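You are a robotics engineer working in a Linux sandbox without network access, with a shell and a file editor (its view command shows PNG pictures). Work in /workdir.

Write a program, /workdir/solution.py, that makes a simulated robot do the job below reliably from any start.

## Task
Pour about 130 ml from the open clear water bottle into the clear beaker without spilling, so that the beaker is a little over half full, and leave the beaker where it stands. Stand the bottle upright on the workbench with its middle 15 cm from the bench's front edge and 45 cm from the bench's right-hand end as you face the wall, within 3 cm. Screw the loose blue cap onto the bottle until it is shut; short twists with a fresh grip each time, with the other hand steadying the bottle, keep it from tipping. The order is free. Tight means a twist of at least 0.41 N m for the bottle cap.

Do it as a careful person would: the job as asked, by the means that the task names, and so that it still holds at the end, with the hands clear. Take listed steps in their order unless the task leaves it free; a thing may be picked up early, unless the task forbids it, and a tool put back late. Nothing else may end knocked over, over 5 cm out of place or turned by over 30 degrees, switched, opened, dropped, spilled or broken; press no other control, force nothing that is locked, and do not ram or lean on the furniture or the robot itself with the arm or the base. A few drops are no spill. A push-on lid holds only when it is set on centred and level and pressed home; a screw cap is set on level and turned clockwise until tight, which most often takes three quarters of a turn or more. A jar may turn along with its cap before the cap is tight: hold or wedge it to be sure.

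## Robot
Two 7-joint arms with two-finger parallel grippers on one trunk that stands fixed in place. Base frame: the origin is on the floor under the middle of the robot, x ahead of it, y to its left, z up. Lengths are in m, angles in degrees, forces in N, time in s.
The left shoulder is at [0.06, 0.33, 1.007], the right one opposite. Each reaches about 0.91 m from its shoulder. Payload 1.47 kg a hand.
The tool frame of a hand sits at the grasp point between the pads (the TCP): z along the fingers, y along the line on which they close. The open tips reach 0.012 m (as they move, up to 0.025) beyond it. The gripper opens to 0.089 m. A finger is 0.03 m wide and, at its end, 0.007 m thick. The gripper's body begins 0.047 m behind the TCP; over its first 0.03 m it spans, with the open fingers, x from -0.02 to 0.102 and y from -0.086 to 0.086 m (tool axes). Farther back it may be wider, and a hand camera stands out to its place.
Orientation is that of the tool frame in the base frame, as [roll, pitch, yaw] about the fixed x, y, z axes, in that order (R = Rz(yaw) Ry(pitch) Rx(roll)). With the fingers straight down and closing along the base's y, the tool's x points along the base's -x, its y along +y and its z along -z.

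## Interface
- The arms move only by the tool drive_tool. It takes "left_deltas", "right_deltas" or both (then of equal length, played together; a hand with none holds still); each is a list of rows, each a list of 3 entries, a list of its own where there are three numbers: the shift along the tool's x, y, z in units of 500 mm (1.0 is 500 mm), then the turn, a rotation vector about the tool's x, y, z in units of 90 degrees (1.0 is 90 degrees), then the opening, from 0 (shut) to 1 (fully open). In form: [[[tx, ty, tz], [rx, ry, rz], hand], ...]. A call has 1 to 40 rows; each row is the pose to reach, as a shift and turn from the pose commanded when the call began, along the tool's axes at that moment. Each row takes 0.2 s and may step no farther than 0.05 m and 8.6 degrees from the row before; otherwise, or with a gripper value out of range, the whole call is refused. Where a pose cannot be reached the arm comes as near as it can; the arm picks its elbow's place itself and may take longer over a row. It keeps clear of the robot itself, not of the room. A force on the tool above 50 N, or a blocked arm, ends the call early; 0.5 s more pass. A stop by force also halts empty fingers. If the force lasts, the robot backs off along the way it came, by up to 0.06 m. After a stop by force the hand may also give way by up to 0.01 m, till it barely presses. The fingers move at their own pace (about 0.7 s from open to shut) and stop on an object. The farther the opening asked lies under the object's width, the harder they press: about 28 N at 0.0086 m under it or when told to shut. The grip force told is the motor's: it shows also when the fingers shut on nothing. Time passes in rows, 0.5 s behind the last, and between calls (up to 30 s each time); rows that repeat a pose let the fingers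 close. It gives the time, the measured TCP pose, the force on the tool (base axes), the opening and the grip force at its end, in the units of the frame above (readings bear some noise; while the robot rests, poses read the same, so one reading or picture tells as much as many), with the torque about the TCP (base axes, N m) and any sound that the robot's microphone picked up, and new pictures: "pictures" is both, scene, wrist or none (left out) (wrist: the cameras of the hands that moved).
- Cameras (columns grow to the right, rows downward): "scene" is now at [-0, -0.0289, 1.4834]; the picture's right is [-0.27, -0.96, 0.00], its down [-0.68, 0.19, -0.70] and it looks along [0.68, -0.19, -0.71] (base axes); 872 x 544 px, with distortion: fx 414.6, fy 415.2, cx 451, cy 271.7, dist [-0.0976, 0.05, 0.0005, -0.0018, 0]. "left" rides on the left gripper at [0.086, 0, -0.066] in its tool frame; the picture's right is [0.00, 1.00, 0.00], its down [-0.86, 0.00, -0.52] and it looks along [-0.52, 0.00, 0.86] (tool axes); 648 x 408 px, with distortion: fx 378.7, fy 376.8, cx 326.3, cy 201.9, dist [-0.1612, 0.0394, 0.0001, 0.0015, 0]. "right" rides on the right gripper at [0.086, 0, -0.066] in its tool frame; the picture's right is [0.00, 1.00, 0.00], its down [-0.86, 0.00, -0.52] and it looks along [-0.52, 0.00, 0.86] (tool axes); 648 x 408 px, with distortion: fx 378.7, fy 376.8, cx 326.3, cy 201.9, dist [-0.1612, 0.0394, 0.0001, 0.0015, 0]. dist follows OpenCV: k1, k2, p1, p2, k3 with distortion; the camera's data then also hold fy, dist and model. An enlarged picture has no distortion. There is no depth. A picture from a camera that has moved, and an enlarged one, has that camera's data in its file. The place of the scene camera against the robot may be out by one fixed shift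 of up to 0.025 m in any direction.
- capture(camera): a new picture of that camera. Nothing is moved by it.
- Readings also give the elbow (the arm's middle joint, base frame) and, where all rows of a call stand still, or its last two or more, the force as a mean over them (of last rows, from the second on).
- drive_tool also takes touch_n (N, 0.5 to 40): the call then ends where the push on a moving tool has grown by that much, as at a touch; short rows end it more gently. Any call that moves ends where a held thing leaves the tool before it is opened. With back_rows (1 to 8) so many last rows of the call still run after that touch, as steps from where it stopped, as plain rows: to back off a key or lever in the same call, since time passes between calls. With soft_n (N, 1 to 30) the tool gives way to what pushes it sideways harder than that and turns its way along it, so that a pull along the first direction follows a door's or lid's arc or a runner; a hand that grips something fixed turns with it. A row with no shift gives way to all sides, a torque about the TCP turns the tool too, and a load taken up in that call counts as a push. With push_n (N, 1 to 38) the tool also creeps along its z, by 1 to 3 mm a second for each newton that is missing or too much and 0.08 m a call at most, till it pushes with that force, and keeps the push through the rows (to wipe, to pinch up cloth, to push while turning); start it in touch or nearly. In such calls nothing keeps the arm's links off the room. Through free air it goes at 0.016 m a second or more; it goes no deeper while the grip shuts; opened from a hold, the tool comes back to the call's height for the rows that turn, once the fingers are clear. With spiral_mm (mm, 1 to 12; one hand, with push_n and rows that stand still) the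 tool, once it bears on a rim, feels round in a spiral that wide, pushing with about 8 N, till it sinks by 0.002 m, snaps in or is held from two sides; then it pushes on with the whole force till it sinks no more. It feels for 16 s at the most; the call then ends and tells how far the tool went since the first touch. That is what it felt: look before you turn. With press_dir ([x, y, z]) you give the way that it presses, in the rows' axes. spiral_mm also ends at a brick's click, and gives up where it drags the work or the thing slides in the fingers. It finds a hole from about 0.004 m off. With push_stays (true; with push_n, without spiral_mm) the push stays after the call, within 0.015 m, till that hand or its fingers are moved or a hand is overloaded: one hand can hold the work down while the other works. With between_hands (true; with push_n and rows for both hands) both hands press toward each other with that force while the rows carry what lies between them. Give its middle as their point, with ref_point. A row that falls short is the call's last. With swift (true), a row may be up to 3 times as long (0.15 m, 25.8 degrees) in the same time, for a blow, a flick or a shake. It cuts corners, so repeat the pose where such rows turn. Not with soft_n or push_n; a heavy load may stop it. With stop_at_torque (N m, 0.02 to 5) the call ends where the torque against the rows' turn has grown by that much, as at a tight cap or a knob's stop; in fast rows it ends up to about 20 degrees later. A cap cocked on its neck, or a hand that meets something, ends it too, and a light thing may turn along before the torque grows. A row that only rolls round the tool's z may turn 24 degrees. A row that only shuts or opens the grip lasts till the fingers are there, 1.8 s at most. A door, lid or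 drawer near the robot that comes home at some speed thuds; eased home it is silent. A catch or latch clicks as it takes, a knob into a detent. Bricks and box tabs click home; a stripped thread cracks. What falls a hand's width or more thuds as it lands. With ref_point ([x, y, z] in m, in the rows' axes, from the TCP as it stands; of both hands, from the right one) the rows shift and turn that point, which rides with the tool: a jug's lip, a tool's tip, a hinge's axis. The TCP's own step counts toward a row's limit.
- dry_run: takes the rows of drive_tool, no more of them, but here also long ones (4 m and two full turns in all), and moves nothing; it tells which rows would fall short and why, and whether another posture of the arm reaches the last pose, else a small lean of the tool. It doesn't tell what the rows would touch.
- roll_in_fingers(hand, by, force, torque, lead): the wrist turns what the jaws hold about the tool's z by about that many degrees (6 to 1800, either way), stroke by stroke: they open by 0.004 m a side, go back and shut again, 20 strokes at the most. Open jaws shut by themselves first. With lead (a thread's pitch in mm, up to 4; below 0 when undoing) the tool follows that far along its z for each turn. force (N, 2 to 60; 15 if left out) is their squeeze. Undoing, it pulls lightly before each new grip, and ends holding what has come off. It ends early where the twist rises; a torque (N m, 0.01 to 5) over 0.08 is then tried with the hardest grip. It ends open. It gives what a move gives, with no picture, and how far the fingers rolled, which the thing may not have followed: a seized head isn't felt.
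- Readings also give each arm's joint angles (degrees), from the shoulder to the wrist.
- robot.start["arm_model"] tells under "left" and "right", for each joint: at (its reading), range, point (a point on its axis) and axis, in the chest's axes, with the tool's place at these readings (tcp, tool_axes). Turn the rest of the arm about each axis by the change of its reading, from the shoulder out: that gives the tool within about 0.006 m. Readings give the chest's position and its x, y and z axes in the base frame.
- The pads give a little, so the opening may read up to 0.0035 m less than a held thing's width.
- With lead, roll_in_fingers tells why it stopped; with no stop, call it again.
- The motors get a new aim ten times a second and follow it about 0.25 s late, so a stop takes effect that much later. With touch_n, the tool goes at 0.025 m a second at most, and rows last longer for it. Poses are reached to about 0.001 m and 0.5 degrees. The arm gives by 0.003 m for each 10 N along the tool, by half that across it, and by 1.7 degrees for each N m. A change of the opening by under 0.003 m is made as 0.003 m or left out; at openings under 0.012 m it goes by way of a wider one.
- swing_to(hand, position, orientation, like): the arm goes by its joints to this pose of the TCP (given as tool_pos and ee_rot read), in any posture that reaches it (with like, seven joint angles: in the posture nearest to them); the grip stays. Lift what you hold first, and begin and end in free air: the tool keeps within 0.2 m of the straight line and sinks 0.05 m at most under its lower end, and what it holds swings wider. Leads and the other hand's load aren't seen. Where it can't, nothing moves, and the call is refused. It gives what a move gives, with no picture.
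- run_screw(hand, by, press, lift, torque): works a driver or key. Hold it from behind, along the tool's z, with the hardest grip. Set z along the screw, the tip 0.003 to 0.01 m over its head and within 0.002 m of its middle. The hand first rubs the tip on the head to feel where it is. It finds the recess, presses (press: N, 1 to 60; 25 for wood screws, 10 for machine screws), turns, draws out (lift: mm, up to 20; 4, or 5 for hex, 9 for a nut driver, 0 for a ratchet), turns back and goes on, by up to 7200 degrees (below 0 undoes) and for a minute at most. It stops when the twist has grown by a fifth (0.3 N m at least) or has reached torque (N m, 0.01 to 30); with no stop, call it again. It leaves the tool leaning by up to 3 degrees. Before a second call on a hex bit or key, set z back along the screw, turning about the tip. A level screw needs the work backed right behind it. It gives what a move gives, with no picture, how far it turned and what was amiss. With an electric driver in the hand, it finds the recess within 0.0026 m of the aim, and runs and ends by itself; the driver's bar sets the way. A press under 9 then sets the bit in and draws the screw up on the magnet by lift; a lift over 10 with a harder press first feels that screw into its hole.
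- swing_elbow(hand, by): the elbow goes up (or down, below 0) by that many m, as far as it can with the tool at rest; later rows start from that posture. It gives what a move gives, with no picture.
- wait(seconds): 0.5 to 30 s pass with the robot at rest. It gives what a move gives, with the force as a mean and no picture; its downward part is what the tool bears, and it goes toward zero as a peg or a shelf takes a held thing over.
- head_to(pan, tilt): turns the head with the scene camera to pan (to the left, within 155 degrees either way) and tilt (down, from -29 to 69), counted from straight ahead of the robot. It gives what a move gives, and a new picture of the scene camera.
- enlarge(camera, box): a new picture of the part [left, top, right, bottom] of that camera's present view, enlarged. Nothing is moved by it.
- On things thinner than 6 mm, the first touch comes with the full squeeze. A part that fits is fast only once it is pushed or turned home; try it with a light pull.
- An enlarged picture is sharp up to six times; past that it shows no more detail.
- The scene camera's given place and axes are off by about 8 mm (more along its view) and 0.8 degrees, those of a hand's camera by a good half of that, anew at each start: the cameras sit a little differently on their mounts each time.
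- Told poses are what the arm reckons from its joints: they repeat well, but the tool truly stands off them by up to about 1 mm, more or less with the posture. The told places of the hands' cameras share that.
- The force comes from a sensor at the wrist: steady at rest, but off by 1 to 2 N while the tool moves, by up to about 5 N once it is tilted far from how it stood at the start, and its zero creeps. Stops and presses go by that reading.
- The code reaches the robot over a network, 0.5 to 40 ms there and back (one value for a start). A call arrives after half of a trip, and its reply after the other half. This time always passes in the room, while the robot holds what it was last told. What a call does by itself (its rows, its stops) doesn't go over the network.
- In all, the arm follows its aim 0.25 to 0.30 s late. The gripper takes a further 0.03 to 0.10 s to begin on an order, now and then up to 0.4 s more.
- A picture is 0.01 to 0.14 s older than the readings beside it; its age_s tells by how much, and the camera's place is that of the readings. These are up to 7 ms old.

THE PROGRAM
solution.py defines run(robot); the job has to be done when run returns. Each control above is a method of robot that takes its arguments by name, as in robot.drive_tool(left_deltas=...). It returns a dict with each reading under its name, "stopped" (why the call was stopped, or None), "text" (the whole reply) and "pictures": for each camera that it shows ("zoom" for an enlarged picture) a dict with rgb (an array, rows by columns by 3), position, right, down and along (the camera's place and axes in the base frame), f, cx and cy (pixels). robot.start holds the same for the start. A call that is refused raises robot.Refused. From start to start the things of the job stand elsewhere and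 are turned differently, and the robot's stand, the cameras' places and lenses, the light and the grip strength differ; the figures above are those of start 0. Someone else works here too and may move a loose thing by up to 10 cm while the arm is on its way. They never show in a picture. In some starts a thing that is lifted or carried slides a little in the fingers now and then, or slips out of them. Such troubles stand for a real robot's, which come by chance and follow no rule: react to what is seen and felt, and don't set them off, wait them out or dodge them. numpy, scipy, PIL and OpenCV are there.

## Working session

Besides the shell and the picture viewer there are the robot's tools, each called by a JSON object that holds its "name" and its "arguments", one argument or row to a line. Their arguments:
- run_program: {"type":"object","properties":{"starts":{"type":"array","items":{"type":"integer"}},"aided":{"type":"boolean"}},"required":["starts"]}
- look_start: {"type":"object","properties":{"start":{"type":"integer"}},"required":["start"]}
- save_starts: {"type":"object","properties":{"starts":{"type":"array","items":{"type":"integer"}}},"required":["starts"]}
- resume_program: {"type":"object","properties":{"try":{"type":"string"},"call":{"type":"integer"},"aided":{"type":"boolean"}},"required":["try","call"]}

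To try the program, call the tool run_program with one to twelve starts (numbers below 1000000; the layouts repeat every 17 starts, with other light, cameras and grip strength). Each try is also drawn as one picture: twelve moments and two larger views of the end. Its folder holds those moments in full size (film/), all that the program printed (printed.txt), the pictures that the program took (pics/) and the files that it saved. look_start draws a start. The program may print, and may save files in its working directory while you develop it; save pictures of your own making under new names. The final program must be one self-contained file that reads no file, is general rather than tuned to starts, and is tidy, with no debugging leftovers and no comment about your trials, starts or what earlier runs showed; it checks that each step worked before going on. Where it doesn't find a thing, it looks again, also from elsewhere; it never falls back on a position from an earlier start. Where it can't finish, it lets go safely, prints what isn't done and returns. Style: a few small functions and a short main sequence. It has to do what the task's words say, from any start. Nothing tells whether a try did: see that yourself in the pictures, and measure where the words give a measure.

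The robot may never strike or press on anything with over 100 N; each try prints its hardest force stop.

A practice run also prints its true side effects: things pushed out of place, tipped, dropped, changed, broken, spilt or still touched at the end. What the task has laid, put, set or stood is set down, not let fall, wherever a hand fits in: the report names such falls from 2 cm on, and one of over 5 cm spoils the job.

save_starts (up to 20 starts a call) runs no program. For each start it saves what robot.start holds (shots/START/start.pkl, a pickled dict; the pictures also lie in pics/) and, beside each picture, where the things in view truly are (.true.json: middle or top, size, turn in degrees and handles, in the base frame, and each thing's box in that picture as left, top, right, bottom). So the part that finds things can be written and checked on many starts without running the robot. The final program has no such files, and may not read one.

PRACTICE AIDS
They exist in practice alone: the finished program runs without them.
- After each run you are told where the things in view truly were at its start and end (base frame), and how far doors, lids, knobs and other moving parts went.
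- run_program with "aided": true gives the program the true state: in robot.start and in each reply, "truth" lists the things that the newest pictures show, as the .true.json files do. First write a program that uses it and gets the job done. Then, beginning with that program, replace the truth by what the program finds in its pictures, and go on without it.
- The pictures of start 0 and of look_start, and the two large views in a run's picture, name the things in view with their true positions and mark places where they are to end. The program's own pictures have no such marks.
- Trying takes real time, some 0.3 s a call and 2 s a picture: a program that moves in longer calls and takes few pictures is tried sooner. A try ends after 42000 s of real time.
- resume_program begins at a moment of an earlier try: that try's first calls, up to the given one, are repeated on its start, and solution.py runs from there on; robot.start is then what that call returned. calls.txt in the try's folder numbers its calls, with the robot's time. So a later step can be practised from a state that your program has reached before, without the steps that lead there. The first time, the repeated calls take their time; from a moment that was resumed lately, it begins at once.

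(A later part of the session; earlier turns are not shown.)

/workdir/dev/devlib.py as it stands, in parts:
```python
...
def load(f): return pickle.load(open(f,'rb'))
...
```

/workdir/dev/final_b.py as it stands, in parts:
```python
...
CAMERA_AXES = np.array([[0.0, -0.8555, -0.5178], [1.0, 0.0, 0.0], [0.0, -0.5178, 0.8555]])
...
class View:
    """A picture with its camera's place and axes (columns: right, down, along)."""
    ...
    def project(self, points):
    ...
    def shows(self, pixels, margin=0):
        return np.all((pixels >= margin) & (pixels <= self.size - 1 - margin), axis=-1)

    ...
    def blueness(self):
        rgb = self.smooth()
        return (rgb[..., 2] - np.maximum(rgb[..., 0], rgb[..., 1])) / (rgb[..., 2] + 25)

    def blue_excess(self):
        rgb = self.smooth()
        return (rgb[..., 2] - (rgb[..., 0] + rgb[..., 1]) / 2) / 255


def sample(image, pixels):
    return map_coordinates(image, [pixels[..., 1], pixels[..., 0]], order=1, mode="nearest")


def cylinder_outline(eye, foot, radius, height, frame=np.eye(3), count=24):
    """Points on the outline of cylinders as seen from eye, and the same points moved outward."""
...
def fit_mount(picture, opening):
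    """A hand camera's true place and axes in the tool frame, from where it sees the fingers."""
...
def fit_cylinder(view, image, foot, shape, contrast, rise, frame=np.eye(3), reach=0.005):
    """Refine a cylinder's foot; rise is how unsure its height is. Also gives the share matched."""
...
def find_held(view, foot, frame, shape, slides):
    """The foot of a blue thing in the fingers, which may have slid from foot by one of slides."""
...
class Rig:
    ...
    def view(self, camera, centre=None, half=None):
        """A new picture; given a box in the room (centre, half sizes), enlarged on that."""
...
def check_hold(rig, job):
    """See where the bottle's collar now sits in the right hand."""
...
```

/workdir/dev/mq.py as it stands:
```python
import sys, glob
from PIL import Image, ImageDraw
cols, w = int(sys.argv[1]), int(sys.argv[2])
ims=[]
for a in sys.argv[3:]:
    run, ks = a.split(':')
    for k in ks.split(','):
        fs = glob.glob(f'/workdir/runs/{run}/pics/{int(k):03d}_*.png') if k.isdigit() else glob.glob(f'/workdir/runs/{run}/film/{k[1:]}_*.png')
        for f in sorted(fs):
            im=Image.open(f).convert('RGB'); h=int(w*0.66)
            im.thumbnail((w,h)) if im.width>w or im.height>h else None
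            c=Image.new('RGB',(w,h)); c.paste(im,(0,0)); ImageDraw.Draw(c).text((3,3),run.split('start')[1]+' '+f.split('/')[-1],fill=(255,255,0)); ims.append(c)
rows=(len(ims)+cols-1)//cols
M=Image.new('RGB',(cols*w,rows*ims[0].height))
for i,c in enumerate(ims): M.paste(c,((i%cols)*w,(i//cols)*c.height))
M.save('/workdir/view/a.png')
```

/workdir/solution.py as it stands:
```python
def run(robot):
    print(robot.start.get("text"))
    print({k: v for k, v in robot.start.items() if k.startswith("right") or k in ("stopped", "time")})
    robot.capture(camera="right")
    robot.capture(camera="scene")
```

{"name": "resume_program", "arguments": {
  "try": "024_start20432",
  "call": 58
}}

```text
start 20432: the program ran to its end; ended at 135 s after 2 calls; force stops 0; side effects: water bottle is still touched; picture: runs/026_start20432/film.png
truly, at the start (base frame, m): water bottle middle [0.728, 0.005, 0.944], turned 170.0 degrees; beaker middle [0.633, -0.193, 0.893], turned 178.0 degrees; workbench middle [0.95, 0.65, 0.425], turned -90.0 degrees
truly, at the end (base frame, m): water bottle middle [0.602, 0.201, 0.973], turned -175.0 degrees; beaker middle [0.633, -0.193, 0.893], turned 178.0 degrees; workbench middle [0.95, 0.65, 0.425], turned -90.0 degrees; bottle cap middle [0.69, 0.23, 0.858], turned -90.0 degrees; brass tip cleaner middle [0.91, 0.09, 0.863], turned -90.0 degrees; solder wire middle [0.888, -0.002, 0.876]; soldering iron middle [0.979, 0.175, 0.891], turned 0.0 degrees; iron cord middle [0.902, 0.018, 0.857]; solder spool middle [0.92, -0.005, 0.888], turned to -0.0 degrees (shut 0.0, open 360.0); solder reel stand middle [0.92, -0.005, 0.874], turned -90.0 degrees; servo plug middle [0.923, 0.414, 0.853], turned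 0.0 degrees; header board middle [0.98, 0.305, 0.858], turned -90.0 degrees; iron rest middle [1.007, 0.175, 0.876], turned -90.0 degrees
truly, parts that move: solder spool turns from 0 (shut) to 360 (open) degrees: -0 at the start, -0 to -0 on the way, -0 at the end
time: 135.1
left_tool_pos: [0.4189, 0.4203, 1.1978]
left_ee_rot: [179.9, 0.0, 120.2]
left_ft_force: [-0.3, 0.0, -0.1]
left_mean force: [-0.34, -0.04, -0.08]
left_wrist_torque: [-0.01, -0.05, 0.0]
left_grip_width: 0.0888
left_grip_force: 0.2
left_joint angles: [-11.9, -15.5, -1.7, 94.6, -0.5, 100.9, 106.5]
left_elbow: [0.0322, 0.3262, 1.3031]
right_tool_pos: [0.6029, 0.2021, 1.0182]
right_ee_rot: [-125.1, -90.0, -35.5]
right_ft_force: [0.1, 0.4, -2.8]
right_mean force: [0.04, 0.36, -2.79]
right_wrist_torque: [-0.07, 0.06, -0.05]
right_grip_width: 0.0604
right_grip_force: 27.0
right_joint angles: [36.2, 33.7, 19.2, 95.7, -138.0, 53.0, 139.2]
right_elbow: [0.214, -0.1961, 1.223]
right joints allow a turn about the tool's z of: [40.0, -360.0]
chest position: [-0.0, -0.0003, 1.007]
chest axes: [[1.0, 0.0, -0.0001], [0.0, 1.0, 0.0], [0.0001, 0.0, 1.0]]
head pan, tilt: [-8.1, 42.0]
{'stopped': None, 'time': 135.1, 'right_tool_pos': [0.6029, 0.2021, 1.0182], 'right_ee_rot': [-125.1, -90.0, -35.5], 'right_ft_force': [0.1, 0.4, -2.8], 'right_mean force': [0.04, 0.36, -2.79], 'right_wrist_torque': [-0.07, 0.06, -0.05], 'right_grip_width': 0.0604, 'right_grip_force': 27.0, 'right_joint angles': [36.2, 33.7, 19.2, 95.7, -138.0, 53.0, 139.2], 'right_elbow': [0.214, -0.1961, 1.223], "right joints allow a turn about the tool's z of": [40.0, -360.0]}
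```

{"name": "resume_program", "arguments": {
  "try": "024_start20432",
  "call": 59
}}

```text
start 20432: the program ran to its end; ended at 138 s after 2 calls; force stops 0; side effects: water bottle is still touched; picture: runs/027_start20432/film.png
truly, at the start (base frame, m): water bottle middle [0.728, 0.005, 0.944], turned 170.0 degrees; beaker middle [0.633, -0.193, 0.893], turned 178.0 degrees; workbench middle [0.95, 0.65, 0.425], turned -90.0 degrees
truly, at the end (base frame, m): water bottle middle [0.602, 0.201, 0.946], turned -175.0 degrees; beaker middle [0.633, -0.193, 0.893], turned 178.0 degrees; workbench middle [0.95, 0.65, 0.425], turned -90.0 degrees; bottle cap middle [0.69, 0.23, 0.858], turned -90.0 degrees; brass tip cleaner middle [0.91, 0.09, 0.863], turned -90.0 degrees; solder wire middle [0.888, -0.002, 0.876]; iron cord middle [0.902, 0.018, 0.857]; soldering iron middle [0.979, 0.175, 0.891], turned 0.0 degrees; solder spool middle [0.92, -0.005, 0.888], turned to -0.0 degrees (shut 0.0, open 360.0); solder reel stand middle [0.92, -0.005, 0.874], turned -90.0 degrees; servo plug middle [0.923, 0.414, 0.853], turned 0.0 degrees; header board middle [0.98, 0.305, 0.858], turned -90.0 degrees; iron rest middle [1.007, 0.175, 0.876], turned -90.0 degrees
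truly, parts that move: solder spool turns from 0 (shut) to 360 (open) degrees: -0 at the start, -0 to -0 on the way, -0 at the end
time: 138.1
left_tool_pos: [0.4189, 0.4203, 1.1979]
left_ee_rot: [179.9, 0.0, 120.2]
left_ft_force: [-0.3, 0.0, -0.1]
left_wrist_torque: [0.0, -0.05, -0.01]
left_grip_width: 0.0888
left_grip_force: 0.0
left_joint angles: [-11.9, -15.5, -1.7, 94.6, -0.5, 100.9, 106.5]
left_elbow: [0.0317, 0.3261, 1.3027]
right_tool_pos: [0.6031, 0.2024, 0.9904]
right_ee_rot: [83.8, -90.0, 115.4]
right_ft_force: [0.3, 0.2, -0.2]
right_wrist_torque: [-0.08, 0.05, -0.04]
right_grip_width: 0.0604
right_grip_force: 27.5
right_joint angles: [36.7, 36.5, 19.0, 96.0, -139.7, 55.7, 141.3]
right_elbow: [0.222, -0.188, 1.213]
right joints allow a turn about the tool's z of: [70.0, -360.0]
chest position: [-0.0001, -0.0003, 1.007]
chest axes: [[1.0, 0.0, 0.0], [0.0, 1.0, 0.0], [0.0, 0.0, 1.0]]
head pan, tilt: [-8.1, 42.0]
stopped in row 12 (right hand): the force on the tool changed by as much as was asked; the commanded pose now lies on the row's line, as far along as the tool got
{'stopped': "stopped in row 12 (right hand): the force on the tool changed by as much as was asked; the commanded pose now lies on the row's line, as far along as the tool got", 'time': 138.1, 'right_tool_pos': [0.6031, 0.2024, 0.9904], 'right_ee_rot': [83.8, -90.0, 115.4], 'right_ft_force': [0.3, 0.2, -0.2], 'right_wrist_torque': [-0.08, 0.05, -0.04], 'right_grip_width': 0.0604, 'right_grip_force': 27.5, 'right_joint angles': [36.7, 36.5, 19.0, 96.0, -139.7, 55.7, 141.3], 'right_elbow': [0.222, -0.188, 1.213], "right joints allow a turn about the tool's z of": [70.0, -360.0]}
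```

```bash
cd /workdir; cp dev/final_b.py solution.py; cat > dev/lastzoom.py <<'EOF'
import sys, glob, json, os, numpy as np
out=[]
for d in sorted(glob.glob(f'/workdir/runs/{sys.argv[1]}_start*'), key=lambda s:int(s.split('start')[1])):
    z=[]
    for f in sorted(glob.glob(d+'/pics/*_zoom.json')):
        j=json.load(open(f)); 
        if j['position'][2]<1.35: z.append(int(os.path.basename(f)[:3]))
    calls=[l.split() for l in open(d+'/calls.txt')]
    print(os.path.basename(d), 'calls',len(calls),'hand zooms',len(z), z[-1:], 'waits at',[c[0] for c in calls if c[-1]=='wait'], 'rolls',[c[0] for c in calls if c[-1]=='roll_in_fingers'], file=sys.stderr)
    if z: out.append(f'{os.path.basename(d)}:{z[-1]}')
print(' '.join(out))
EOF
cat runs/024_start1719/pics/008_zoom.json | head -30; python dev/mq.py 4 470 $(python dev/lastzoom.py 024)
```

```text
{"position": [0.007, -0.0155, 1.4898], "right": [-0.1404, -0.9901, 0.0], "down": [-0.6614, 0.0938, -0.7441], "along": [0.7367, -0.1044, -0.6681], "f": 1187.5, "cx": 397.9, "cy": 336.3, "age_s": 0.029}024_start1719 calls 131 hand zooms 20 [97] waits at [] rolls ['114']
024_start3964 calls 189 hand zooms 21 [130] waits at ['29'] rolls ['140']
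024_start5906 calls 131 hand zooms 20 [97] waits at [] rolls ['114']
024_start7845 calls 142 hand zooms 20 [111] waits at [] rolls ['124']
024_start9988 calls 140 hand zooms 22 [108] waits at [] rolls ['123']
024_start12064 calls 132 hand zooms 20 [98] waits at [] rolls ['115']
024_start14514 calls 132 hand zooms 20 [98] waits at [] rolls ['115']
024_start16623 calls 147 hand zooms 22 [117] waits at [] rolls ['130']
024_start20432 calls 238 hand zooms 24 [271] waits at ['29', '54', '62', '89', '133', '177', '221', '237'] rolls []
024_start25487 calls 137 hand zooms 21 [104] waits at [] rolls ['120']
024_start34063 calls 135 hand zooms 21 [100] waits at [] rolls ['118']
024_start51022 calls 165 hand zooms 21 [141] waits at ['38'] rolls ['148']
```

View /workdir/view/a.png

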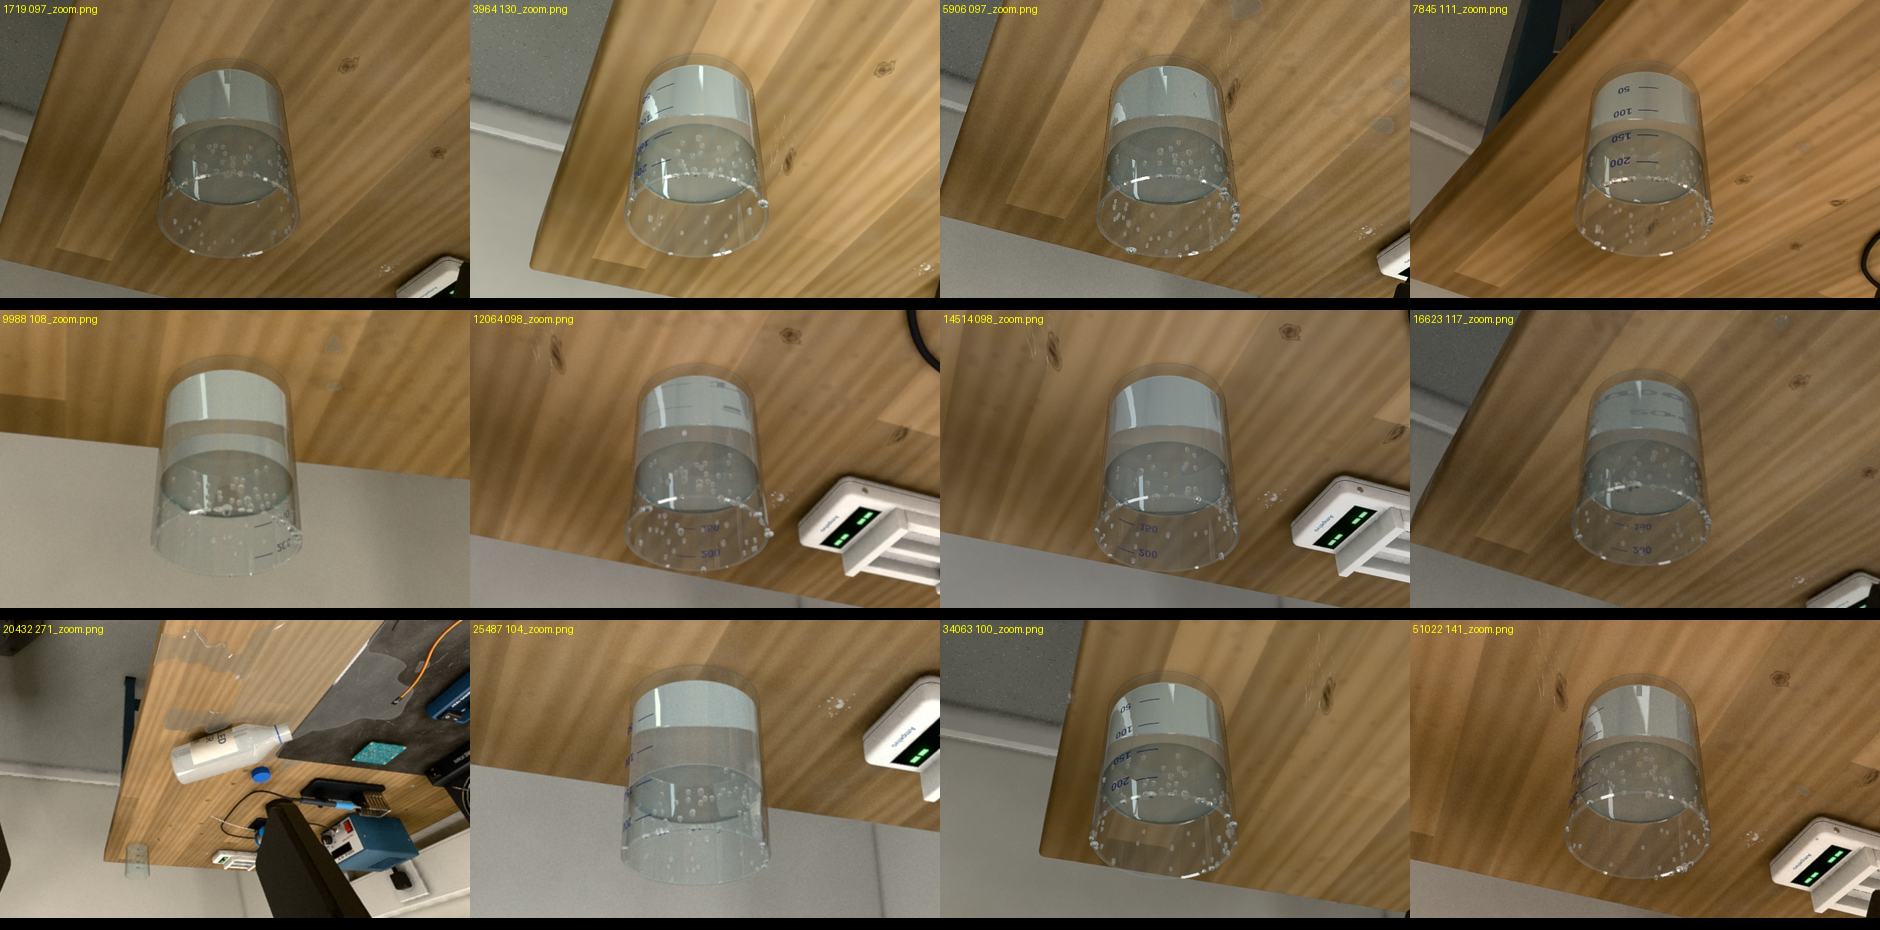

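```bash
cd /workdir; for s in 3964 51022; do ls runs/024_start$s/pics | grep png | grep -v zoom | tr '\n' ' '; echo; ls runs/024_start$s/pics | grep png | grep zoom | tr '\n' ' '; echo; done; sed -n 14,50p runs/024_start51022/calls.txt | tr '\n' ';'; echo; sed -n 118,189p runs/024_start3964/calls.txt | tr '\n' ';'
```

```text
000_left.png 000_right.png 000_scene.png 004_left.png 005_right.png 006_scene.png 007_scene.png 012_right.png 013_right.png 018_right.png 021_right.png 032_right.png 051_right.png 055_right.png 066_right.png 068_right.png 071_right.png 074_right.png 077_right.png 080_right.png 084_right.png 087_right.png 090_right.png 093_right.png 097_right.png 100_right.png 103_right.png 106_right.png 109_right.png 113_right.png 116_right.png 119_right.png 122_right.png 125_right.png 135_left.png 137_left.png 158_left.png 172_left.png 184_right.png 186_right.png 189_right.png 201_right.png 203_right.png 206_right.png 218_right.png 
008_zoom.png 009_zoom.png 010_zoom.png 031_zoom.png 065_zoom.png 072_zoom.png 075_zoom.png 078_zoom.png 081_zoom.png 085_zoom.png 088_zoom.png 091_zoom.png 094_zoom.png 098_zoom.png 101_zoom.png 104_zoom.png 107_zoom.png 110_zoom.png 114_zoom.png 117_zoom.png 120_zoom.png 123_zoom.png 126_zoom.png 130_zoom.png 
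000_left.png 000_right.png 000_scene.png 004_left.png 005_right.png 006_scene.png 007_scene.png 013_right.png 014_right.png 018_right.png 022_right.png 045_right.png 064_right.png 067_right.png 077_right.png 080_right.png 082_right.png 085_right.png 088_right.png 091_right.png 095_right.png 098_right.png 101_right.png 104_right.png 107_right.png 111_right.png 114_right.png 117_right.png 120_right.png 123_right.png 126_right.png 130_right.png 133_right.png 136_right.png 146_left.png 148_left.png 168_left.png 181_left.png 192_right.png 
008_zoom.png 009_zoom.png 010_zoom.png 044_zoom.png 076_zoom.png 083_zoom.png 086_zoom.png 089_zoom.png 092_zoom.png 096_zoom.png 099_zoom.png 102_zoom.png 105_zoom.png 108_zoom.png 112_zoom.png 115_zoom.png 118_zoom.png 121_zoom.png 124_zoom.png 127_zoom.png 131_zoom.png 134_zoom.png 137_zoom.png 141_zoom.png 
14 24.8 s drive_tool;15 24.9 s capture;16 25.6 s dry_run;17 27.7 s drive_tool;18 27.7 s capture;19 30.6 s drive_tool;20 32.0 s drive_tool;21 32.0 s dry_run;22 36.2 s drive_tool;23 40.7 s drive_tool;24 43.1 s drive_tool;25 47.8 s drive_tool;26 48.9 s drive_tool;27 50.1 s drive_tool;28 51.5 s drive_tool;29 53.4 s drive_tool;30 57.9 s drive_tool;31 64.8 s drive_tool;32 64.9 s dry_run;33 70.8 s drive_tool;34 70.8 s enlarge;35 71.0 s capture;36 72.0 s drive_tool;37 78.0 s drive_tool;38 79.5 s wait;39 80.9 s drive_tool;40 87.8 s drive_tool;41 90.2 s drive_tool;42 94.5 s drive_tool;43 95.6 s drive_tool;44 96.7 s drive_tool;45 99.3 s drive_tool;46 101.0 s drive_tool;47 105.2 s drive_tool;48 109.2 s drive_tool;49 109.2 s capture;50 109.8 s dry_run;
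118 167.0 s drive_tool;119 168.4 s drive_tool;120 170.1 s drive_tool;121 174.7 s drive_tool;122 174.7 s dry_run;123 176.1 s drive_tool;124 183.3 s drive_tool;125 185.6 s drive_tool;126 190.5 s drive_tool;127 191.6 s drive_tool;128 193.0 s drive_tool;129 194.9 s drive_tool;130 196.5 s drive_tool;131 202.4 s drive_tool;132 206.6 s drive_tool;133 206.7 s capture;134 209.1 s drive_tool;135 210.6 s drive_tool;136 211.6 s drive_tool;137 215.8 s drive_tool;138 216.9 s drive_tool;139 218.3 s drive_tool;140 244.1 s roll_in_fingers;141 245.7 s drive_tool;142 247.4 s drive_tool;143 252.0 s drive_tool;144 253.3 s drive_tool;145 253.4 s capture;146 257.4 s drive_tool;147 257.4 s dry_run;148 259.6 s drive_tool;149 262.8 s drive_tool;150 264.9 s drive_tool;151 266.0 s drive_tool;152 267.4 s drive_tool;153 269.9 s drive_tool;154 271.5 s drive_tool;155 271.6 s capture;156 273.2 s drive_tool;157 273.2 s capture;158 273.6 s dry_run;159 275.6 s drive_tool;160 275.6 s capture;161 278.3 s drive_tool;162 279.6 s drive_tool;163 279.7 s dry_run;164 281.8 s drive_tool;165 283.2 s drive_tool;166 285.8 s drive_tool;167 286.9 s drive_tool;168 288.2 s drive_tool;169 290.8 s drive_tool;170 292.4 s drive_tool;171 292.4 s capture;172 294.1 s drive_tool;173 294.1 s capture;174 294.4 s dry_run;175 296.4 s drive_tool;176 296.4 s capture;177 299.1 s drive_tool;178 300.5 s drive_tool;179 300.5 s dry_run;180 302.7 s drive_tool;181 304.1 s drive_tool;182 306.4 s drive_tool;183 307.6 s drive_tool;184 309.0 s drive_tool;185 311.5 s drive_tool;186 313.1 s drive_tool;187 313.1 s capture;188 315.0 s drive_tool;189 318.1 s drive_tool;
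```

```bash
cd /workdir; python dev/mq.py 4 420 024_start3964:32,66,184,189,201,206,218 024_start51022:45,77,192 024_start20432:33,67; python - <<'EOF'
import json,glob
for k in (184,186,189,201,203,206,218):
    j=json.load(open(glob.glob(f'/workdir/runs/024_start3964/pics/{k:03d}_right.json')[0])); print(k,j['position'])
EOF
grep -h -A0 -E "check_hold|ATTEMPT" runs/021_start7649/log.txt runs/021_start8771/log.txt 2>/dev/null | head -5; ls runs/021_start7649 runs/020_start59 | head -20
```

```text
184 [0.5285, 0.0408, 1.1264]
186 [0.5294, 0.0428, 1.1673]
189 [0.5933, 0.049, 1.0839]
201 [0.5302, 0.0397, 1.1272]
203 [0.5254, 0.0418, 1.1665]
206 [0.5896, 0.0475, 1.0838]
218 [0.5286, 0.0418, 1.1263]
runs/020_start59:
001_scene_from_head.pkl
002_scene_findings.pkl
003_scene_findings.pkl
004_scene_findings.pkl
005_right_from_hand.pkl
006_right_look_at_bottle.pkl
007_right_look_at_bottle.pkl
008_left_beaker_view.pkl
009_right_check_hold.pkl
010_right_check_hold.pkl
011_right_check_hold.pkl
012_left_beaker_view.pkl
013_right_check_hold.pkl
014_left_beaker_view.pkl
015_right_check_hold.pkl
016_left_beaker_view.pkl
017_right_check_hold.pkl
018_left_beaker_view.pkl
019_right_check_hold.pkl
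```

View /workdir/view/a.png

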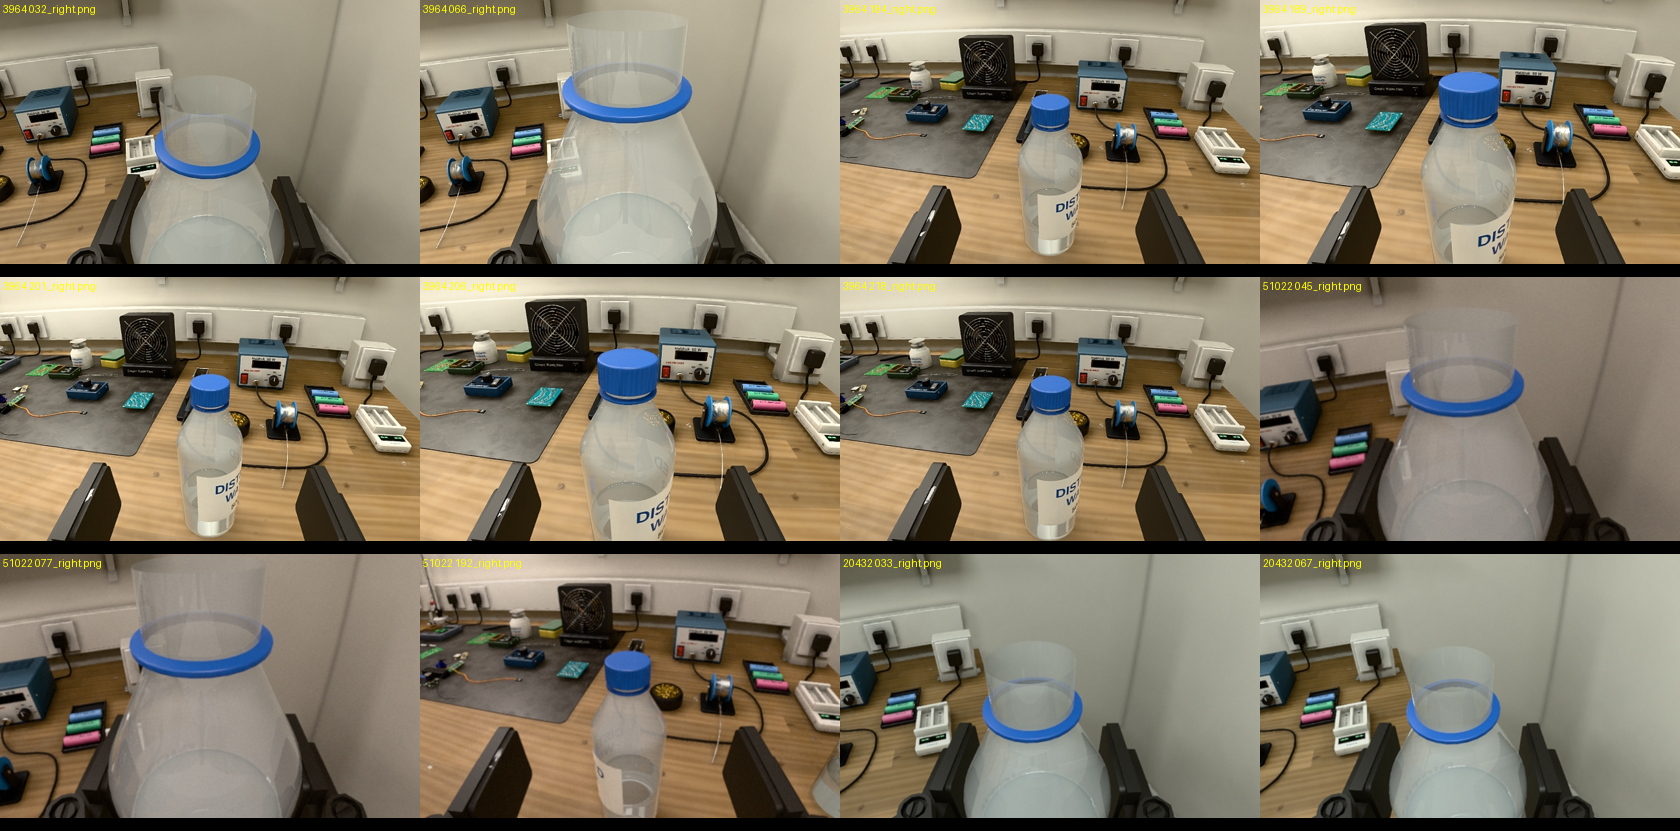

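```bash
cd /workdir; cat > dev/t_slide.py <<'EOF'
import sys,glob,json,os,numpy as np
from PIL import Image
sys.path.insert(0,'/workdir/dev')
import final_b as S
def pic(f):
    j=json.load(open(f[:-4]+'.json')); j['rgb']=np.array(Image.open(f).convert('RGB')); return j
for d in sorted(glob.glob('/workdir/runs/02[014]_start*')):
    fs=sorted(glob.glob(d+'/pics/*_right.png'))
    p0=pic(fs[0]); p1=pic(fs[1]); p0['rgb']=np.maximum(p0['rgb'],p1['rgb'])
    place,axes,share=S.fit_mount(p0,0.0887)
    h=S.RING_HEIGHT-place[0]+0.010
    out=[]
    for f in fs[4:]:
        p=pic(f); v=S.View(p,place,axes)
        slides=np.mgrid[-0.05:0.006:0.001,0:1,-0.016:0.017:0.002].reshape(3,-1).T
        r=S.find_held(v,np.array([S.RING_HEIGHT-h,0,0]),np.eye(3)[:,[1,2,0]],S.RING,slides)
        told=np.column_stack([p['right'],p['down'],p['along']])@S.CAMERA_AXES.T
        tilt=np.degrees(np.arccos(np.clip(told[2,0],-1,1)))
        if r is not None and abs(r[1])<0.004 and abs(r[2])<0.014: out.append('%s:%.0f/%.0f@%.0f'%(os.path.basename(f)[:3],1000*(S.RING_HEIGHT-r[0]-h),1000*r[2],tilt))
    print(os.path.basename(d),'grip %.0f'%(1000*h),' '.join(out[:4]),'...',out[-1:],flush=True)
EOF
python dev/t_slide.py
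```

```text
020_start110 grip 86 022:50/-2@0 043:24/7@1 045:24/7@56 048:24/7@71 ... ['168:50/-2@0']
020_start51 grip 95 022:46/2@1 033:0/3@0 035:0/3@56 038:0/3@71 ... ['099:0/3@89']
020_start52 grip 91 018:27/-11@0 035:0/2@0 037:0/2@56 040:0/2@71 ... ['098:0/2@89']
020_start54 grip 92 018:26/-2@0 021:47/4@0 032:1/2@0 034:1/2@56 ... ['155:8/-12@0']
020_start55 grip 93 018:31/12@1 021:46/1@1 035:2/3@0 037:2/3@56 ... ['098:2/3@89']
020_start56 grip 96 045:2/2@0 047:2/2@56 050:2/2@71 053:2/2@72 ... ['105:2/2@88']
020_start58 grip 94 022:48/1@0 032:2/1@0 034:14/-6@56 037:14/-6@71 ... ['095:14/-6@88']
020_start59 grip 90 023:55/4@1 044:2/1@0 046:2/1@56 049:2/1@71 ... ['104:2/1@88']
020_start60 grip 90 035:1/3@1 037:1/3@56 040:1/3@71 043:1/3@72 ... ['095:1/3@88']
020_start64 grip 95 021:47/2@0 033:1/3@0 035:1/2@56 038:1/1@71 ... ['136:47/2@0']
020_start65 grip 95 022:47/-0@0 032:8/-4@1 034:8/-4@56 037:8/-4@71 ... ['196:17/8@0']
020_start76 grip 96 044:2/2@0 047:2/1@56 049:2/2@71 052:2/2@73 ... ['104:2/2@89']
021_start1003 grip 96 018:35/8@0 033:-1/1@0 035:-1/2@56 038:-1/2@71 ... ['096:-1/2@88']
021_start12346 grip 91 036:7/-3@0 038:7/-3@56 041:7/-3@71 044:7/-3@72 ... ['103:7/-3@88']
021_start2024 grip 89 021:50/1@1 035:1/5@0 037:2/3@56 040:2/3@71 ... ['098:2/1@88']
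021_start3150 grip 93 018:42/11@0 045:3/-1@1 047:3/-1@56 049:3/-1@71 ... ['108:3/-1@89']
021_start4283 grip 96 024:53/-0@0 035:1/3@0 037:1/3@56 040:1/3@71 ... ['098:1/3@88']
021_start5401 grip 87 021:34/11@0 032:-0/2@0 034:-0/2@56 036:1/-2@71 ... ['180:21/4@1']
021_start54321 grip 96 018:35/9@0 034:-1/2@0 036:-1/2@56 038:-1/2@71 ... ['237:44/7@0']
021_start6527 grip 96 022:54/1@0 033:1/1@1 035:1/1@56 038:1/1@71 ... ['096:1/1@88']
021_start7649 grip 98 022:24/-11@0 033:1/0@0 035:1/0@56 038:1/0@71 ... ['167:11/-2@88']
021_start777777 grip 90 018:43/8@0 021:48/-2@0 035:1/4@0 037:1/4@56 ... ['095:1/4@89']
021_start8771 grip 92 021:48/-0@0 033:39/-3@1 066:4/1@0 068:4/1@56 ... ['174:47/0@0']
021_start9893 grip 99 019:34/1@0 023:21/-9@1 034:-0/2@0 036:-0/2@56 ... ['098:-0/2@88']
024_start12064 grip 94 018:15/-3@0 021:49/1@0 033:3/1@0 035:3/1@56 ... ['093:3/2@88']
024_start14514 grip 93 033:1/3@0 035:1/3@56 038:1/3@71 041:1/3@72 ... ['093:1/3@88']
024_start16623 grip 93 019:43/4@0 023:48/-1@0 046:1/4@0 048:1/4@56 ... ['112:1/4@89']
024_start1719 grip 94 018:44/10@0 022:47/5@0 032:-0/2@0 034:-0/2@56 ... ['092:-0/2@88']
024_start20432 grip 91 033:40/-0@0 067:44/4@0 ... ['067:44/4@0']
024_start25487 grip 97 036:5/0@0 038:5/0@56 041:5/0@71 044:5/0@72 ... ['099:6/0@88']
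024_start34063 grip 99 021:44/5@0 032:4/0@0 034:5/-1@56 037:5/-1@71 ... ['095:5/-1@88']
024_start3964 grip 90 021:48/2@0 032:35/1@0 066:15/-4@0 068:15/-4@56 ... ['206:47/1@0']
024_start51022 grip 101 045:20/1@0 077:12/-5@1 080:12/-5@56 082:12/-5@71 ... ['136:12/-5@88']
024_start5906 grip 91 022:49/0@0 032:2/2@0 034:2/2@56 037:2/2@71 ... ['092:2/2@89']
024_start7845 grip 99 023:17/10@0 045:1/4@0 048:1/4@56 050:1/4@71 ... ['106:1/4@88']
024_start9988 grip 95 019:51/-5@0 036:3/1@0 038:3/0@56 041:3/0@71 ... ['103:3/0@89']
```

```bash
cd /workdir; for d in runs/015_* runs/020_*; do echo -n "$d: "; awk '/check_hold/{r=$0} /set_down/{match(r,/\[[^]]*\]/); a=substr(r,RSTART,RLENGTH); match($0,/\[[^]]*\]/); printf "ring%s down%s | ", a, substr($0,RSTART,RLENGTH); r=""}' $d/log.txt | tr -s ' '; echo; done; cat > dev/x_probe.py <<'EOF'
def run(robot):
    print({k: v for k, v in robot.start.items() if k in ("stopped", "time", "right_tool_pos", "right_grip_width", "right_grip_force", "right_ft_force")})
EOF
cp dev/x_probe.py solution.py
```

```text
runs/015_start36: ring[70.5 -0. -1. ] down[602.4 202.5 949.5] | ring down[701.4 114.1 924.9] | 
runs/015_start40: ring[68.2 0. 2.5] down[600.1 201.8 951.7] | ring down[701.3 112.4 924.6] | 
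runs/015_start44: ring[79.1 -0. 2.5] down[545.9 209.7 940.2] | ring down[645.9 167.7 924.8] | 
runs/015_start45: ring[73.3 0. 2.2] down[603. 201.2 947.7] | ring down[703.5 112.9 925.1] | 
runs/015_start46: ring[73. 0. 3.1] down[604.7 193.1 946.9] | ring down[702.1 60.6 925. ] | 
runs/015_start49: ring[75.6 -0. 3.6] down[601.5 201.9 944.2] | ring down[702.1 110.7 924.6] | 
runs/015_start50: ring[74.5 -0. 4.4] down[601.2 201. 945.7] | ring down[702.4 166.9 925.2] | 
runs/020_start110: ring down[600.7 201.5 962.1] | ring[59.7 0. 7. ] down[602. 202.3 958.3] | ring down[700.8 161.8 938.1] | ring down[700.5 160.8 937.8] | 
runs/020_start51: ring[75.3 0. 3.2] down[603.1 198.5 944.3] | ring down[700.5 164.9 924.8] | 
runs/020_start52: ring[78.9 -0. 2.3] down[551.8 201.4 941.2] | ring down[652.9 61.4 925.6] | 
runs/020_start54: ring[77.5 0. 2.1] down[602.6 197.5 941.9] | ring down[700.6 60.1 925.1] | 
runs/020_start55: ring[75.5 0. 3. ] down[646.1 205.2 943.6] | ring down[748.3 163.5 925.5] | 
runs/020_start56: ring down[547.9 202.3 961.8] | ring[72.6 0. 1.9] down[548.4 202.6 946. ] | ring down[649.1 113.1 925. ] | 
runs/020_start58: ring[61.8 0. -5.7] down[647.3 202.1 961.1] | ring down[748.6 163.7 945.8] | 
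runs/020_start59: ring down[595.2 208.8 961.6] | ring[78.7 0. 0.8] down[595.2 209.3 941.6] | ring down[595.5 209.3 964. ] | ring down[696. 169.6 931.6] | 
runs/020_start60: ring[79. 0. 3.1] down[549.5 202.9 940.2] | ring down[649.5 111.5 925.2] | 
runs/020_start64: ring[74. -0. 1.4] down[598.8 202.4 946.1] | ring down[599.2 203.6 944.2] | ring down[700.2 108.9 930.4] | 
runs/020_start65: ring[67.1 -0. -3.5] down[552.6 202.1 959.6] | ring down[551.3 202. 964.1] | ring down[653. 165. 925.4] | ring down[652.6 165.2 945.1] | 
runs/020_start76: ring down[598.5 202. 962.3] | ring[72.6 0. 1.6] down[600.9 202. 946. ] | ring down[699.6 161.4 925.1] | 
```

{"name": "resume_program", "arguments": {
  "try": "024_start20432",
  "call": 21
}}

```text
start 20432: the program ran to its end; ended at 37 s after 0 calls; force stops 0; side effects: water bottle is still touched; picture: runs/028_start20432/film.png
truly, at the start (base frame, m): water bottle middle [0.728, 0.005, 0.944], turned 170.0 degrees; beaker middle [0.633, -0.193, 0.893], turned 178.0 degrees; workbench middle [0.95, 0.65, 0.425], turned -90.0 degrees
truly, at the end (base frame, m): water bottle middle [0.728, 0.005, 1.057], turned 167.0 degrees; beaker middle [0.633, -0.193, 0.893], turned 178.0 degrees; workbench middle [0.95, 0.65, 0.425], turned -90.0 degrees; solder spool middle [0.92, -0.005, 0.888], turned to -0.0 degrees (shut 0.0, open 360.0); iron cord middle [0.902, 0.018, 0.857]; solder reel stand middle [0.92, -0.005, 0.874], turned -90.0 degrees; brass tip cleaner middle [0.91, 0.09, 0.863], turned -90.0 degrees; bottle cap middle [0.69, 0.23, 0.858], turned -90.0 degrees; soldering iron middle [0.979, 0.175, 0.891], turned 0.0 degrees; cell charger middle [0.93, -0.205, 0.868], turned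 -90.0 degrees; lithium cell middle [0.998, -0.125, 0.862], turned -90.0 degrees; left bay's plus spring middle [0.977, -0.192, 0.88], slid to -0.0 (shut 0.0, open 0.002); right bay's plus spring middle [0.977, -0.218, 0.88], slid to -0.0 (shut 0.0, open 0.002); lithium cell middle [1.033, -0.125, 0.862], turned -90.0 degrees; iron rest middle [1.007, 0.175, 0.876], turned -90.0 degrees; temperature dial middle [1.081, 0.0, 0.882], turned to 0.0 degrees (shut -100.0, open 100.0)
truly, parts that move: solder spool turns from 0 (shut) to 360 (open) degrees: -0 at the start, -0 to -0 on the way, -0 at the end; temperature dial turns from -100 (shut) to 100 (open) degrees: 0 at the start, 0 to 0 on the way, 0 at the end; left bay's plus spring slides from 0 (shut) to 2 (open) mm: -0 at the start, -0 to -0 on the way, -0 at the end; right bay's plus spring slides from 0 (shut) to 2 (open) mm: -0 at the start, -0 to -0 on the way, -0 at the end
{'stopped': None, 'time': 37.1, 'right_tool_pos': [0.7292, 0.006, 1.0895], 'right_ft_force': [0.5, 0.3, -3.4], 'right_grip_width': 0.0607, 'right_grip_force': 26.8}
```

{"name": "resume_program", "arguments": {
  "try": "024_start20432",
  "call": 22
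}}

```text
start 20432: the program ran to its end; ended at 43 s after 0 calls; force stops 0; side effects: water bottle is still touched; picture: runs/029_start20432/film.png
truly, at the start (base frame, m): water bottle middle [0.728, 0.005, 0.944], turned 170.0 degrees; beaker middle [0.633, -0.193, 0.893], turned 178.0 degrees; workbench middle [0.95, 0.65, 0.425], turned -90.0 degrees
truly, at the end (base frame, m): water bottle middle [0.582, -0.314, 1.077], turned 146.0 degrees; beaker middle [0.633, -0.193, 0.893], turned 178.0 degrees; workbench middle [0.95, 0.65, 0.425], turned -90.0 degrees; cell charger middle [0.93, -0.205, 0.868], turned -90.0 degrees
truly, parts that move: solder spool turns from 0 (shut) to 360 (open) degrees: -0 at the start, -0 to -0 on the way, -0 at the end; left bay's plus spring slides from 0 (shut) to 2 (open) mm: -0 at the start, -0 to -0 on the way, -0 at the end; right bay's plus spring slides from 0 (shut) to 2 (open) mm: -0 at the start, -0 to -0 on the way, -0 at the end
{'stopped': None, 'time': 42.7, 'right_tool_pos': [0.5834, -0.314, 1.0901], 'right_ft_force': [0.7, 0.3, -3.5], 'right_grip_width': 0.0607, 'right_grip_force': 27.3}
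```

```bash
cd /workdir; cp dev/final_b.py solution.py; cat > dev/t_share.py <<'EOF'
import sys,glob,pickle,os,numpy as np,cv2
sys.path.insert(0,'/workdir/dev')
import final_b as S
from scipy.spatial.transform import Rotation
def held(view,foot,frame,shape,slides):
    blue=view.blue_excess()
    points,outer=S.cylinder_outline(view.place,foot+slides,*shape,frame,12)
    within,beyond=(view.project(points+step*(outer-points)) for step in (-0.8,0.8))
    score=(np.clip(S.sample(blue,within)-S.sample(blue,beyond),-0.1,0.1)*view.shows(beyond)).mean(-1)
    f,share=S.fit_cylinder(view,blue,foot+slides[score.argmax()],shape,0.03,0.01,frame,0.0015)
    return f,share,score.max()
for d in sorted(glob.glob('/workdir/runs/020_start*')+glob.glob('/workdir/runs/015_start*')):
    fs=sorted(glob.glob(d+'/*check_hold.pkl')); out=[]
    for f in [fs[0],fs[1],fs[2],fs[-1]]:
        D=pickle.load(open(f,'rb')); v=S.View.__new__(S.View); v.__dict__.update(D); v.rgb=v.rgb.astype(np.float32)
        place=np.array(D['r']['right_tool_pos']); axes=Rotation.from_euler('xyz',D['r']['right_ee_rot'],degrees=True).as_matrix()
        ring=np.array([0.092,0,0]); slides=np.mgrid[-0.07:0.006:0.001,0:1,-0.016:0.017:0.002].reshape(3,-1).T@axes.T
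        fr=axes[:,[1,2,0]]
        r,s,sc=held(v,place+axes@ring,fr,S.RING,slides)
        px=v.project(S.cylinder_outline(v.place,r,0.0178,0.003,fr)[0]); m=np.zeros(v.rgb.shape[:2],np.uint8)
        cv2.fillConvexPoly(m,cv2.convexHull(px.astype(np.int32)),1); m=cv2.dilate(m,np.ones((13,13),np.uint8))
        m&=cv2.dilate((v.blueness()>0.06).astype(np.uint8),np.ones((9,9),np.uint8))
        v.rgb=cv2.inpaint(v.rgb.astype(np.uint8),m,3,cv2.INPAINT_TELEA).astype(np.float32)
        r2,s2,sc2=held(v,place+axes@ring,fr,S.RING,slides)
        out.append('%.2f/%.3f (%.2f/%.3f)'%(s,sc,s2,sc2))
    print(os.path.basename(d),' | '.join(out),flush=True)
EOF
python dev/t_share.py; python - <<'EOF'
import pickle,glob,numpy as np
s=pickle.load(open(sorted(glob.glob('/workdir/shots/*/start.pkl'))[0],'rb'))
m=s['arm_model']['right']; print(m.keys() if isinstance(m,dict) else type(m))
A=np.array(m['tool_axes']); t=np.array(m['tcp'])
for j in m.get('joints',[]): print(np.round(A@(np.array(j['point'])-t),3), np.round(A@np.array(j['axis']),2), j['at'])
EOF
```

```text
015_start36 0.65/0.076 (0.00/0.020) | 0.63/0.078 (0.12/0.026) | 0.62/0.077 (0.15/0.029) | 0.62/0.076 (0.00/0.024)
015_start40 0.71/0.079 (0.19/0.024) | 0.69/0.079 (0.00/0.018) | 0.69/0.079 (0.00/0.019) | 0.69/0.078 (0.00/0.017)
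015_start44 0.67/0.078 (0.15/0.024) | 0.69/0.078 (0.00/0.023) | 0.65/0.077 (0.00/0.021) | 0.67/0.076 (0.00/0.014)
015_start45 0.69/0.080 (0.17/0.022) | 0.69/0.080 (0.00/0.023) | 0.69/0.080 (0.21/0.032) | 0.69/0.078 (0.13/0.029)
015_start46 0.73/0.079 (0.23/0.020) | 0.71/0.077 (0.00/0.020) | 0.71/0.077 (0.00/0.021) | 0.63/0.071 (0.00/0.016)
015_start49 0.73/0.078 (0.21/0.020) | 0.67/0.080 (0.00/0.024) | 0.69/0.081 (0.23/0.028) | 0.69/0.078 (0.00/0.018)
015_start50 0.69/0.078 (0.00/0.018) | 0.69/0.080 (0.00/0.014) | 0.67/0.080 (0.00/0.017) | 0.69/0.079 (0.00/0.010)
020_start110 0.90/0.087 (0.67/0.036) | 0.81/0.084 (0.56/0.034) | 0.77/0.086 (0.58/0.039) | 0.73/0.078 (0.21/0.028)
020_start51 0.69/0.082 (0.00/0.024) | 0.69/0.080 (0.00/0.021) | 0.69/0.080 (0.00/0.024) | 0.69/0.078 (0.00/0.016)
020_start52 0.69/0.079 (0.00/0.016) | 0.69/0.078 (0.00/0.014) | 0.69/0.079 (0.00/0.015) | 0.69/0.076 (0.00/0.008)
020_start54 0.71/0.080 (0.13/0.023) | 0.69/0.077 (0.00/0.024) | 0.71/0.078 (0.21/0.029) | 0.69/0.078 (0.21/0.032)
020_start55 0.73/0.081 (0.21/0.021) | 0.71/0.078 (0.00/0.018) | 0.71/0.077 (0.17/0.018) | 0.71/0.076 (0.00/0.015)
020_start56 0.73/0.081 (0.25/0.026) | 0.69/0.078 (0.00/0.024) | 0.71/0.077 (0.25/0.034) | 0.71/0.078 (0.25/0.032)
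020_start58 0.73/0.079 (0.00/0.020) | 0.50/0.077 (0.42/0.039) | 0.48/0.077 (0.31/0.036) | 0.46/0.070 (0.00/0.020)
020_start59 0.71/0.079 (0.25/0.027) | 0.69/0.078 (0.23/0.036) | 0.69/0.078 (0.29/0.036) | 0.67/0.078 (0.25/0.029)
020_start60 0.73/0.080 (0.15/0.025) | 0.71/0.078 (0.00/0.021) | 0.71/0.078 (0.00/0.022) | 0.69/0.079 (0.00/0.016)
020_start64 0.73/0.083 (0.27/0.031) | 0.71/0.081 (0.23/0.027) | 0.71/0.081 (0.31/0.040) | 0.69/0.080 (0.19/0.030)
020_start65 0.56/0.081 (0.15/0.022) | 0.48/0.080 (0.21/0.027) | 0.56/0.080 (0.29/0.034) | 0.54/0.078 (0.35/0.031)
020_start76 0.73/0.078 (0.12/0.017) | 0.73/0.069 (0.00/0.026) | 0.37/0.067 (0.23/0.026) | 0.65/0.063 (0.00/0.025)
dict_keys(['at', 'range', 'point', 'axis', 'slides', 'tcp', 'tool_axes'])/workdir/dev/final_b.py:66: RuntimeWarning: invalid value encountered in divide
  return vector / np.linalg.norm(vector, axis=-1, keepdims=True)
```

```bash
cd /workdir; python - <<'EOF'
import pickle,glob,numpy as np
s=pickle.load(open(sorted(glob.glob('/workdir/shots/*/start.pkl'))[0],'rb'))
m=s['arm_model']['right']
A=np.array(m['tool_axes']); t=np.array(m['tcp']); print(A)
for p,a,q,r in zip(m['point'],m['axis'],m['at'],m['range']): print(np.round(A@(np.array(p)-t),3), np.round(A@np.array(a),2), q, r)
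import json,os
rows=[]
for d in sorted(glob.glob('/workdir/shots/*/'),key=lambda d:int(d.split('/')[-2])):
    n=int(d.split('/')[-2])
    if n>16: continue
    T={}
    for f in glob.glob(d+'pics/*.true.json'):
        j=json.load(open(f)); j=j if isinstance(j,list) else j.get('things',j)
        for x in j: T[x['name']]=x
    g=lambda k: np.array(T[k].get('middle',T[k].get('top')))[:2] if k in T else np.array([np.nan]*2)
    c=g('workbench')+[-0.40,-0.99]
    print(n,'corner',c,'bottle',np.round(g('water bottle')-c,3),'beaker',np.round(g('beaker')-c,3),'cap',np.round(g('bottle cap')-c,3))
EOF
cat dev/ed.py; grep -n "def pouring_grip\|def find_held\|def let_go\|def stand_bottle\|def pour(" dev/p[0-9]_*.py
```

```text
[[-1.0e+00  6.0e-04 -1.1e-03]
 [ 6.0e-04  1.0e+00 -6.0e-04]
 [ 1.1e-03 -6.0e-04 -1.0e+00]]
[ 0.323 -0.249  0.181] [-0. -0. -1.] 36.87 [-175.0, 175.0]
[ 0.323 -0.249  0.181] [ 0.6  0.8 -0. ] -9.11 [-116.0, 118.0]
[ 0.36  -0.277 -0.108] [ 0.13 -0.1  -0.99] 0.67 [-175.0, 175.0]
[ 0.319 -0.245 -0.117] [0.61 0.79 0.  ] 90.07 [-3.0, 181.0]
[ 0.06  -0.046 -0.247] [-0.78  0.6  -0.16] 0.04 [-175.0, 175.0]
[ 0.06  -0.046 -0.247] [ 0.61  0.79 -0.  ] 99.01 [-95.0, 178.0]
[-0.    0.   -0.15] [-0.  0.  1.] -142.42 [-175.0, 175.0]
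def sub(f,a,b,n=1):
    s=open(f).read(); assert s.count(a)>=1,(f,a); s=s.replace(a,b) if n==0 else s.replace(a,b,n); open(f,'w').write(s)
def between(f,a,b,new):
    s=open(f).read(); i=s.index(a); j=s.index(b,i) if b else len(s); open(f,'w').write(s[:i]+new+s[j:])
dev/p3_find.py:80:def find_held(view, foot, frame, shape, slides):
dev/p5_job.py:123:def pouring_grip(rig):
dev/p5_job.py:333:def pour(rig, job):
dev/p6_cap.py:194:def stand_bottle(rig, job):
dev/p6_cap.py:225:def let_go(rig, job):Traceback (most recent call last):
  File "<stdin>", line 16, in <module>
  File "<stdin>", line 15, in <lambda>
IndexError: too many indices for array: array is 0-dimensional, but 1 were indexed
```

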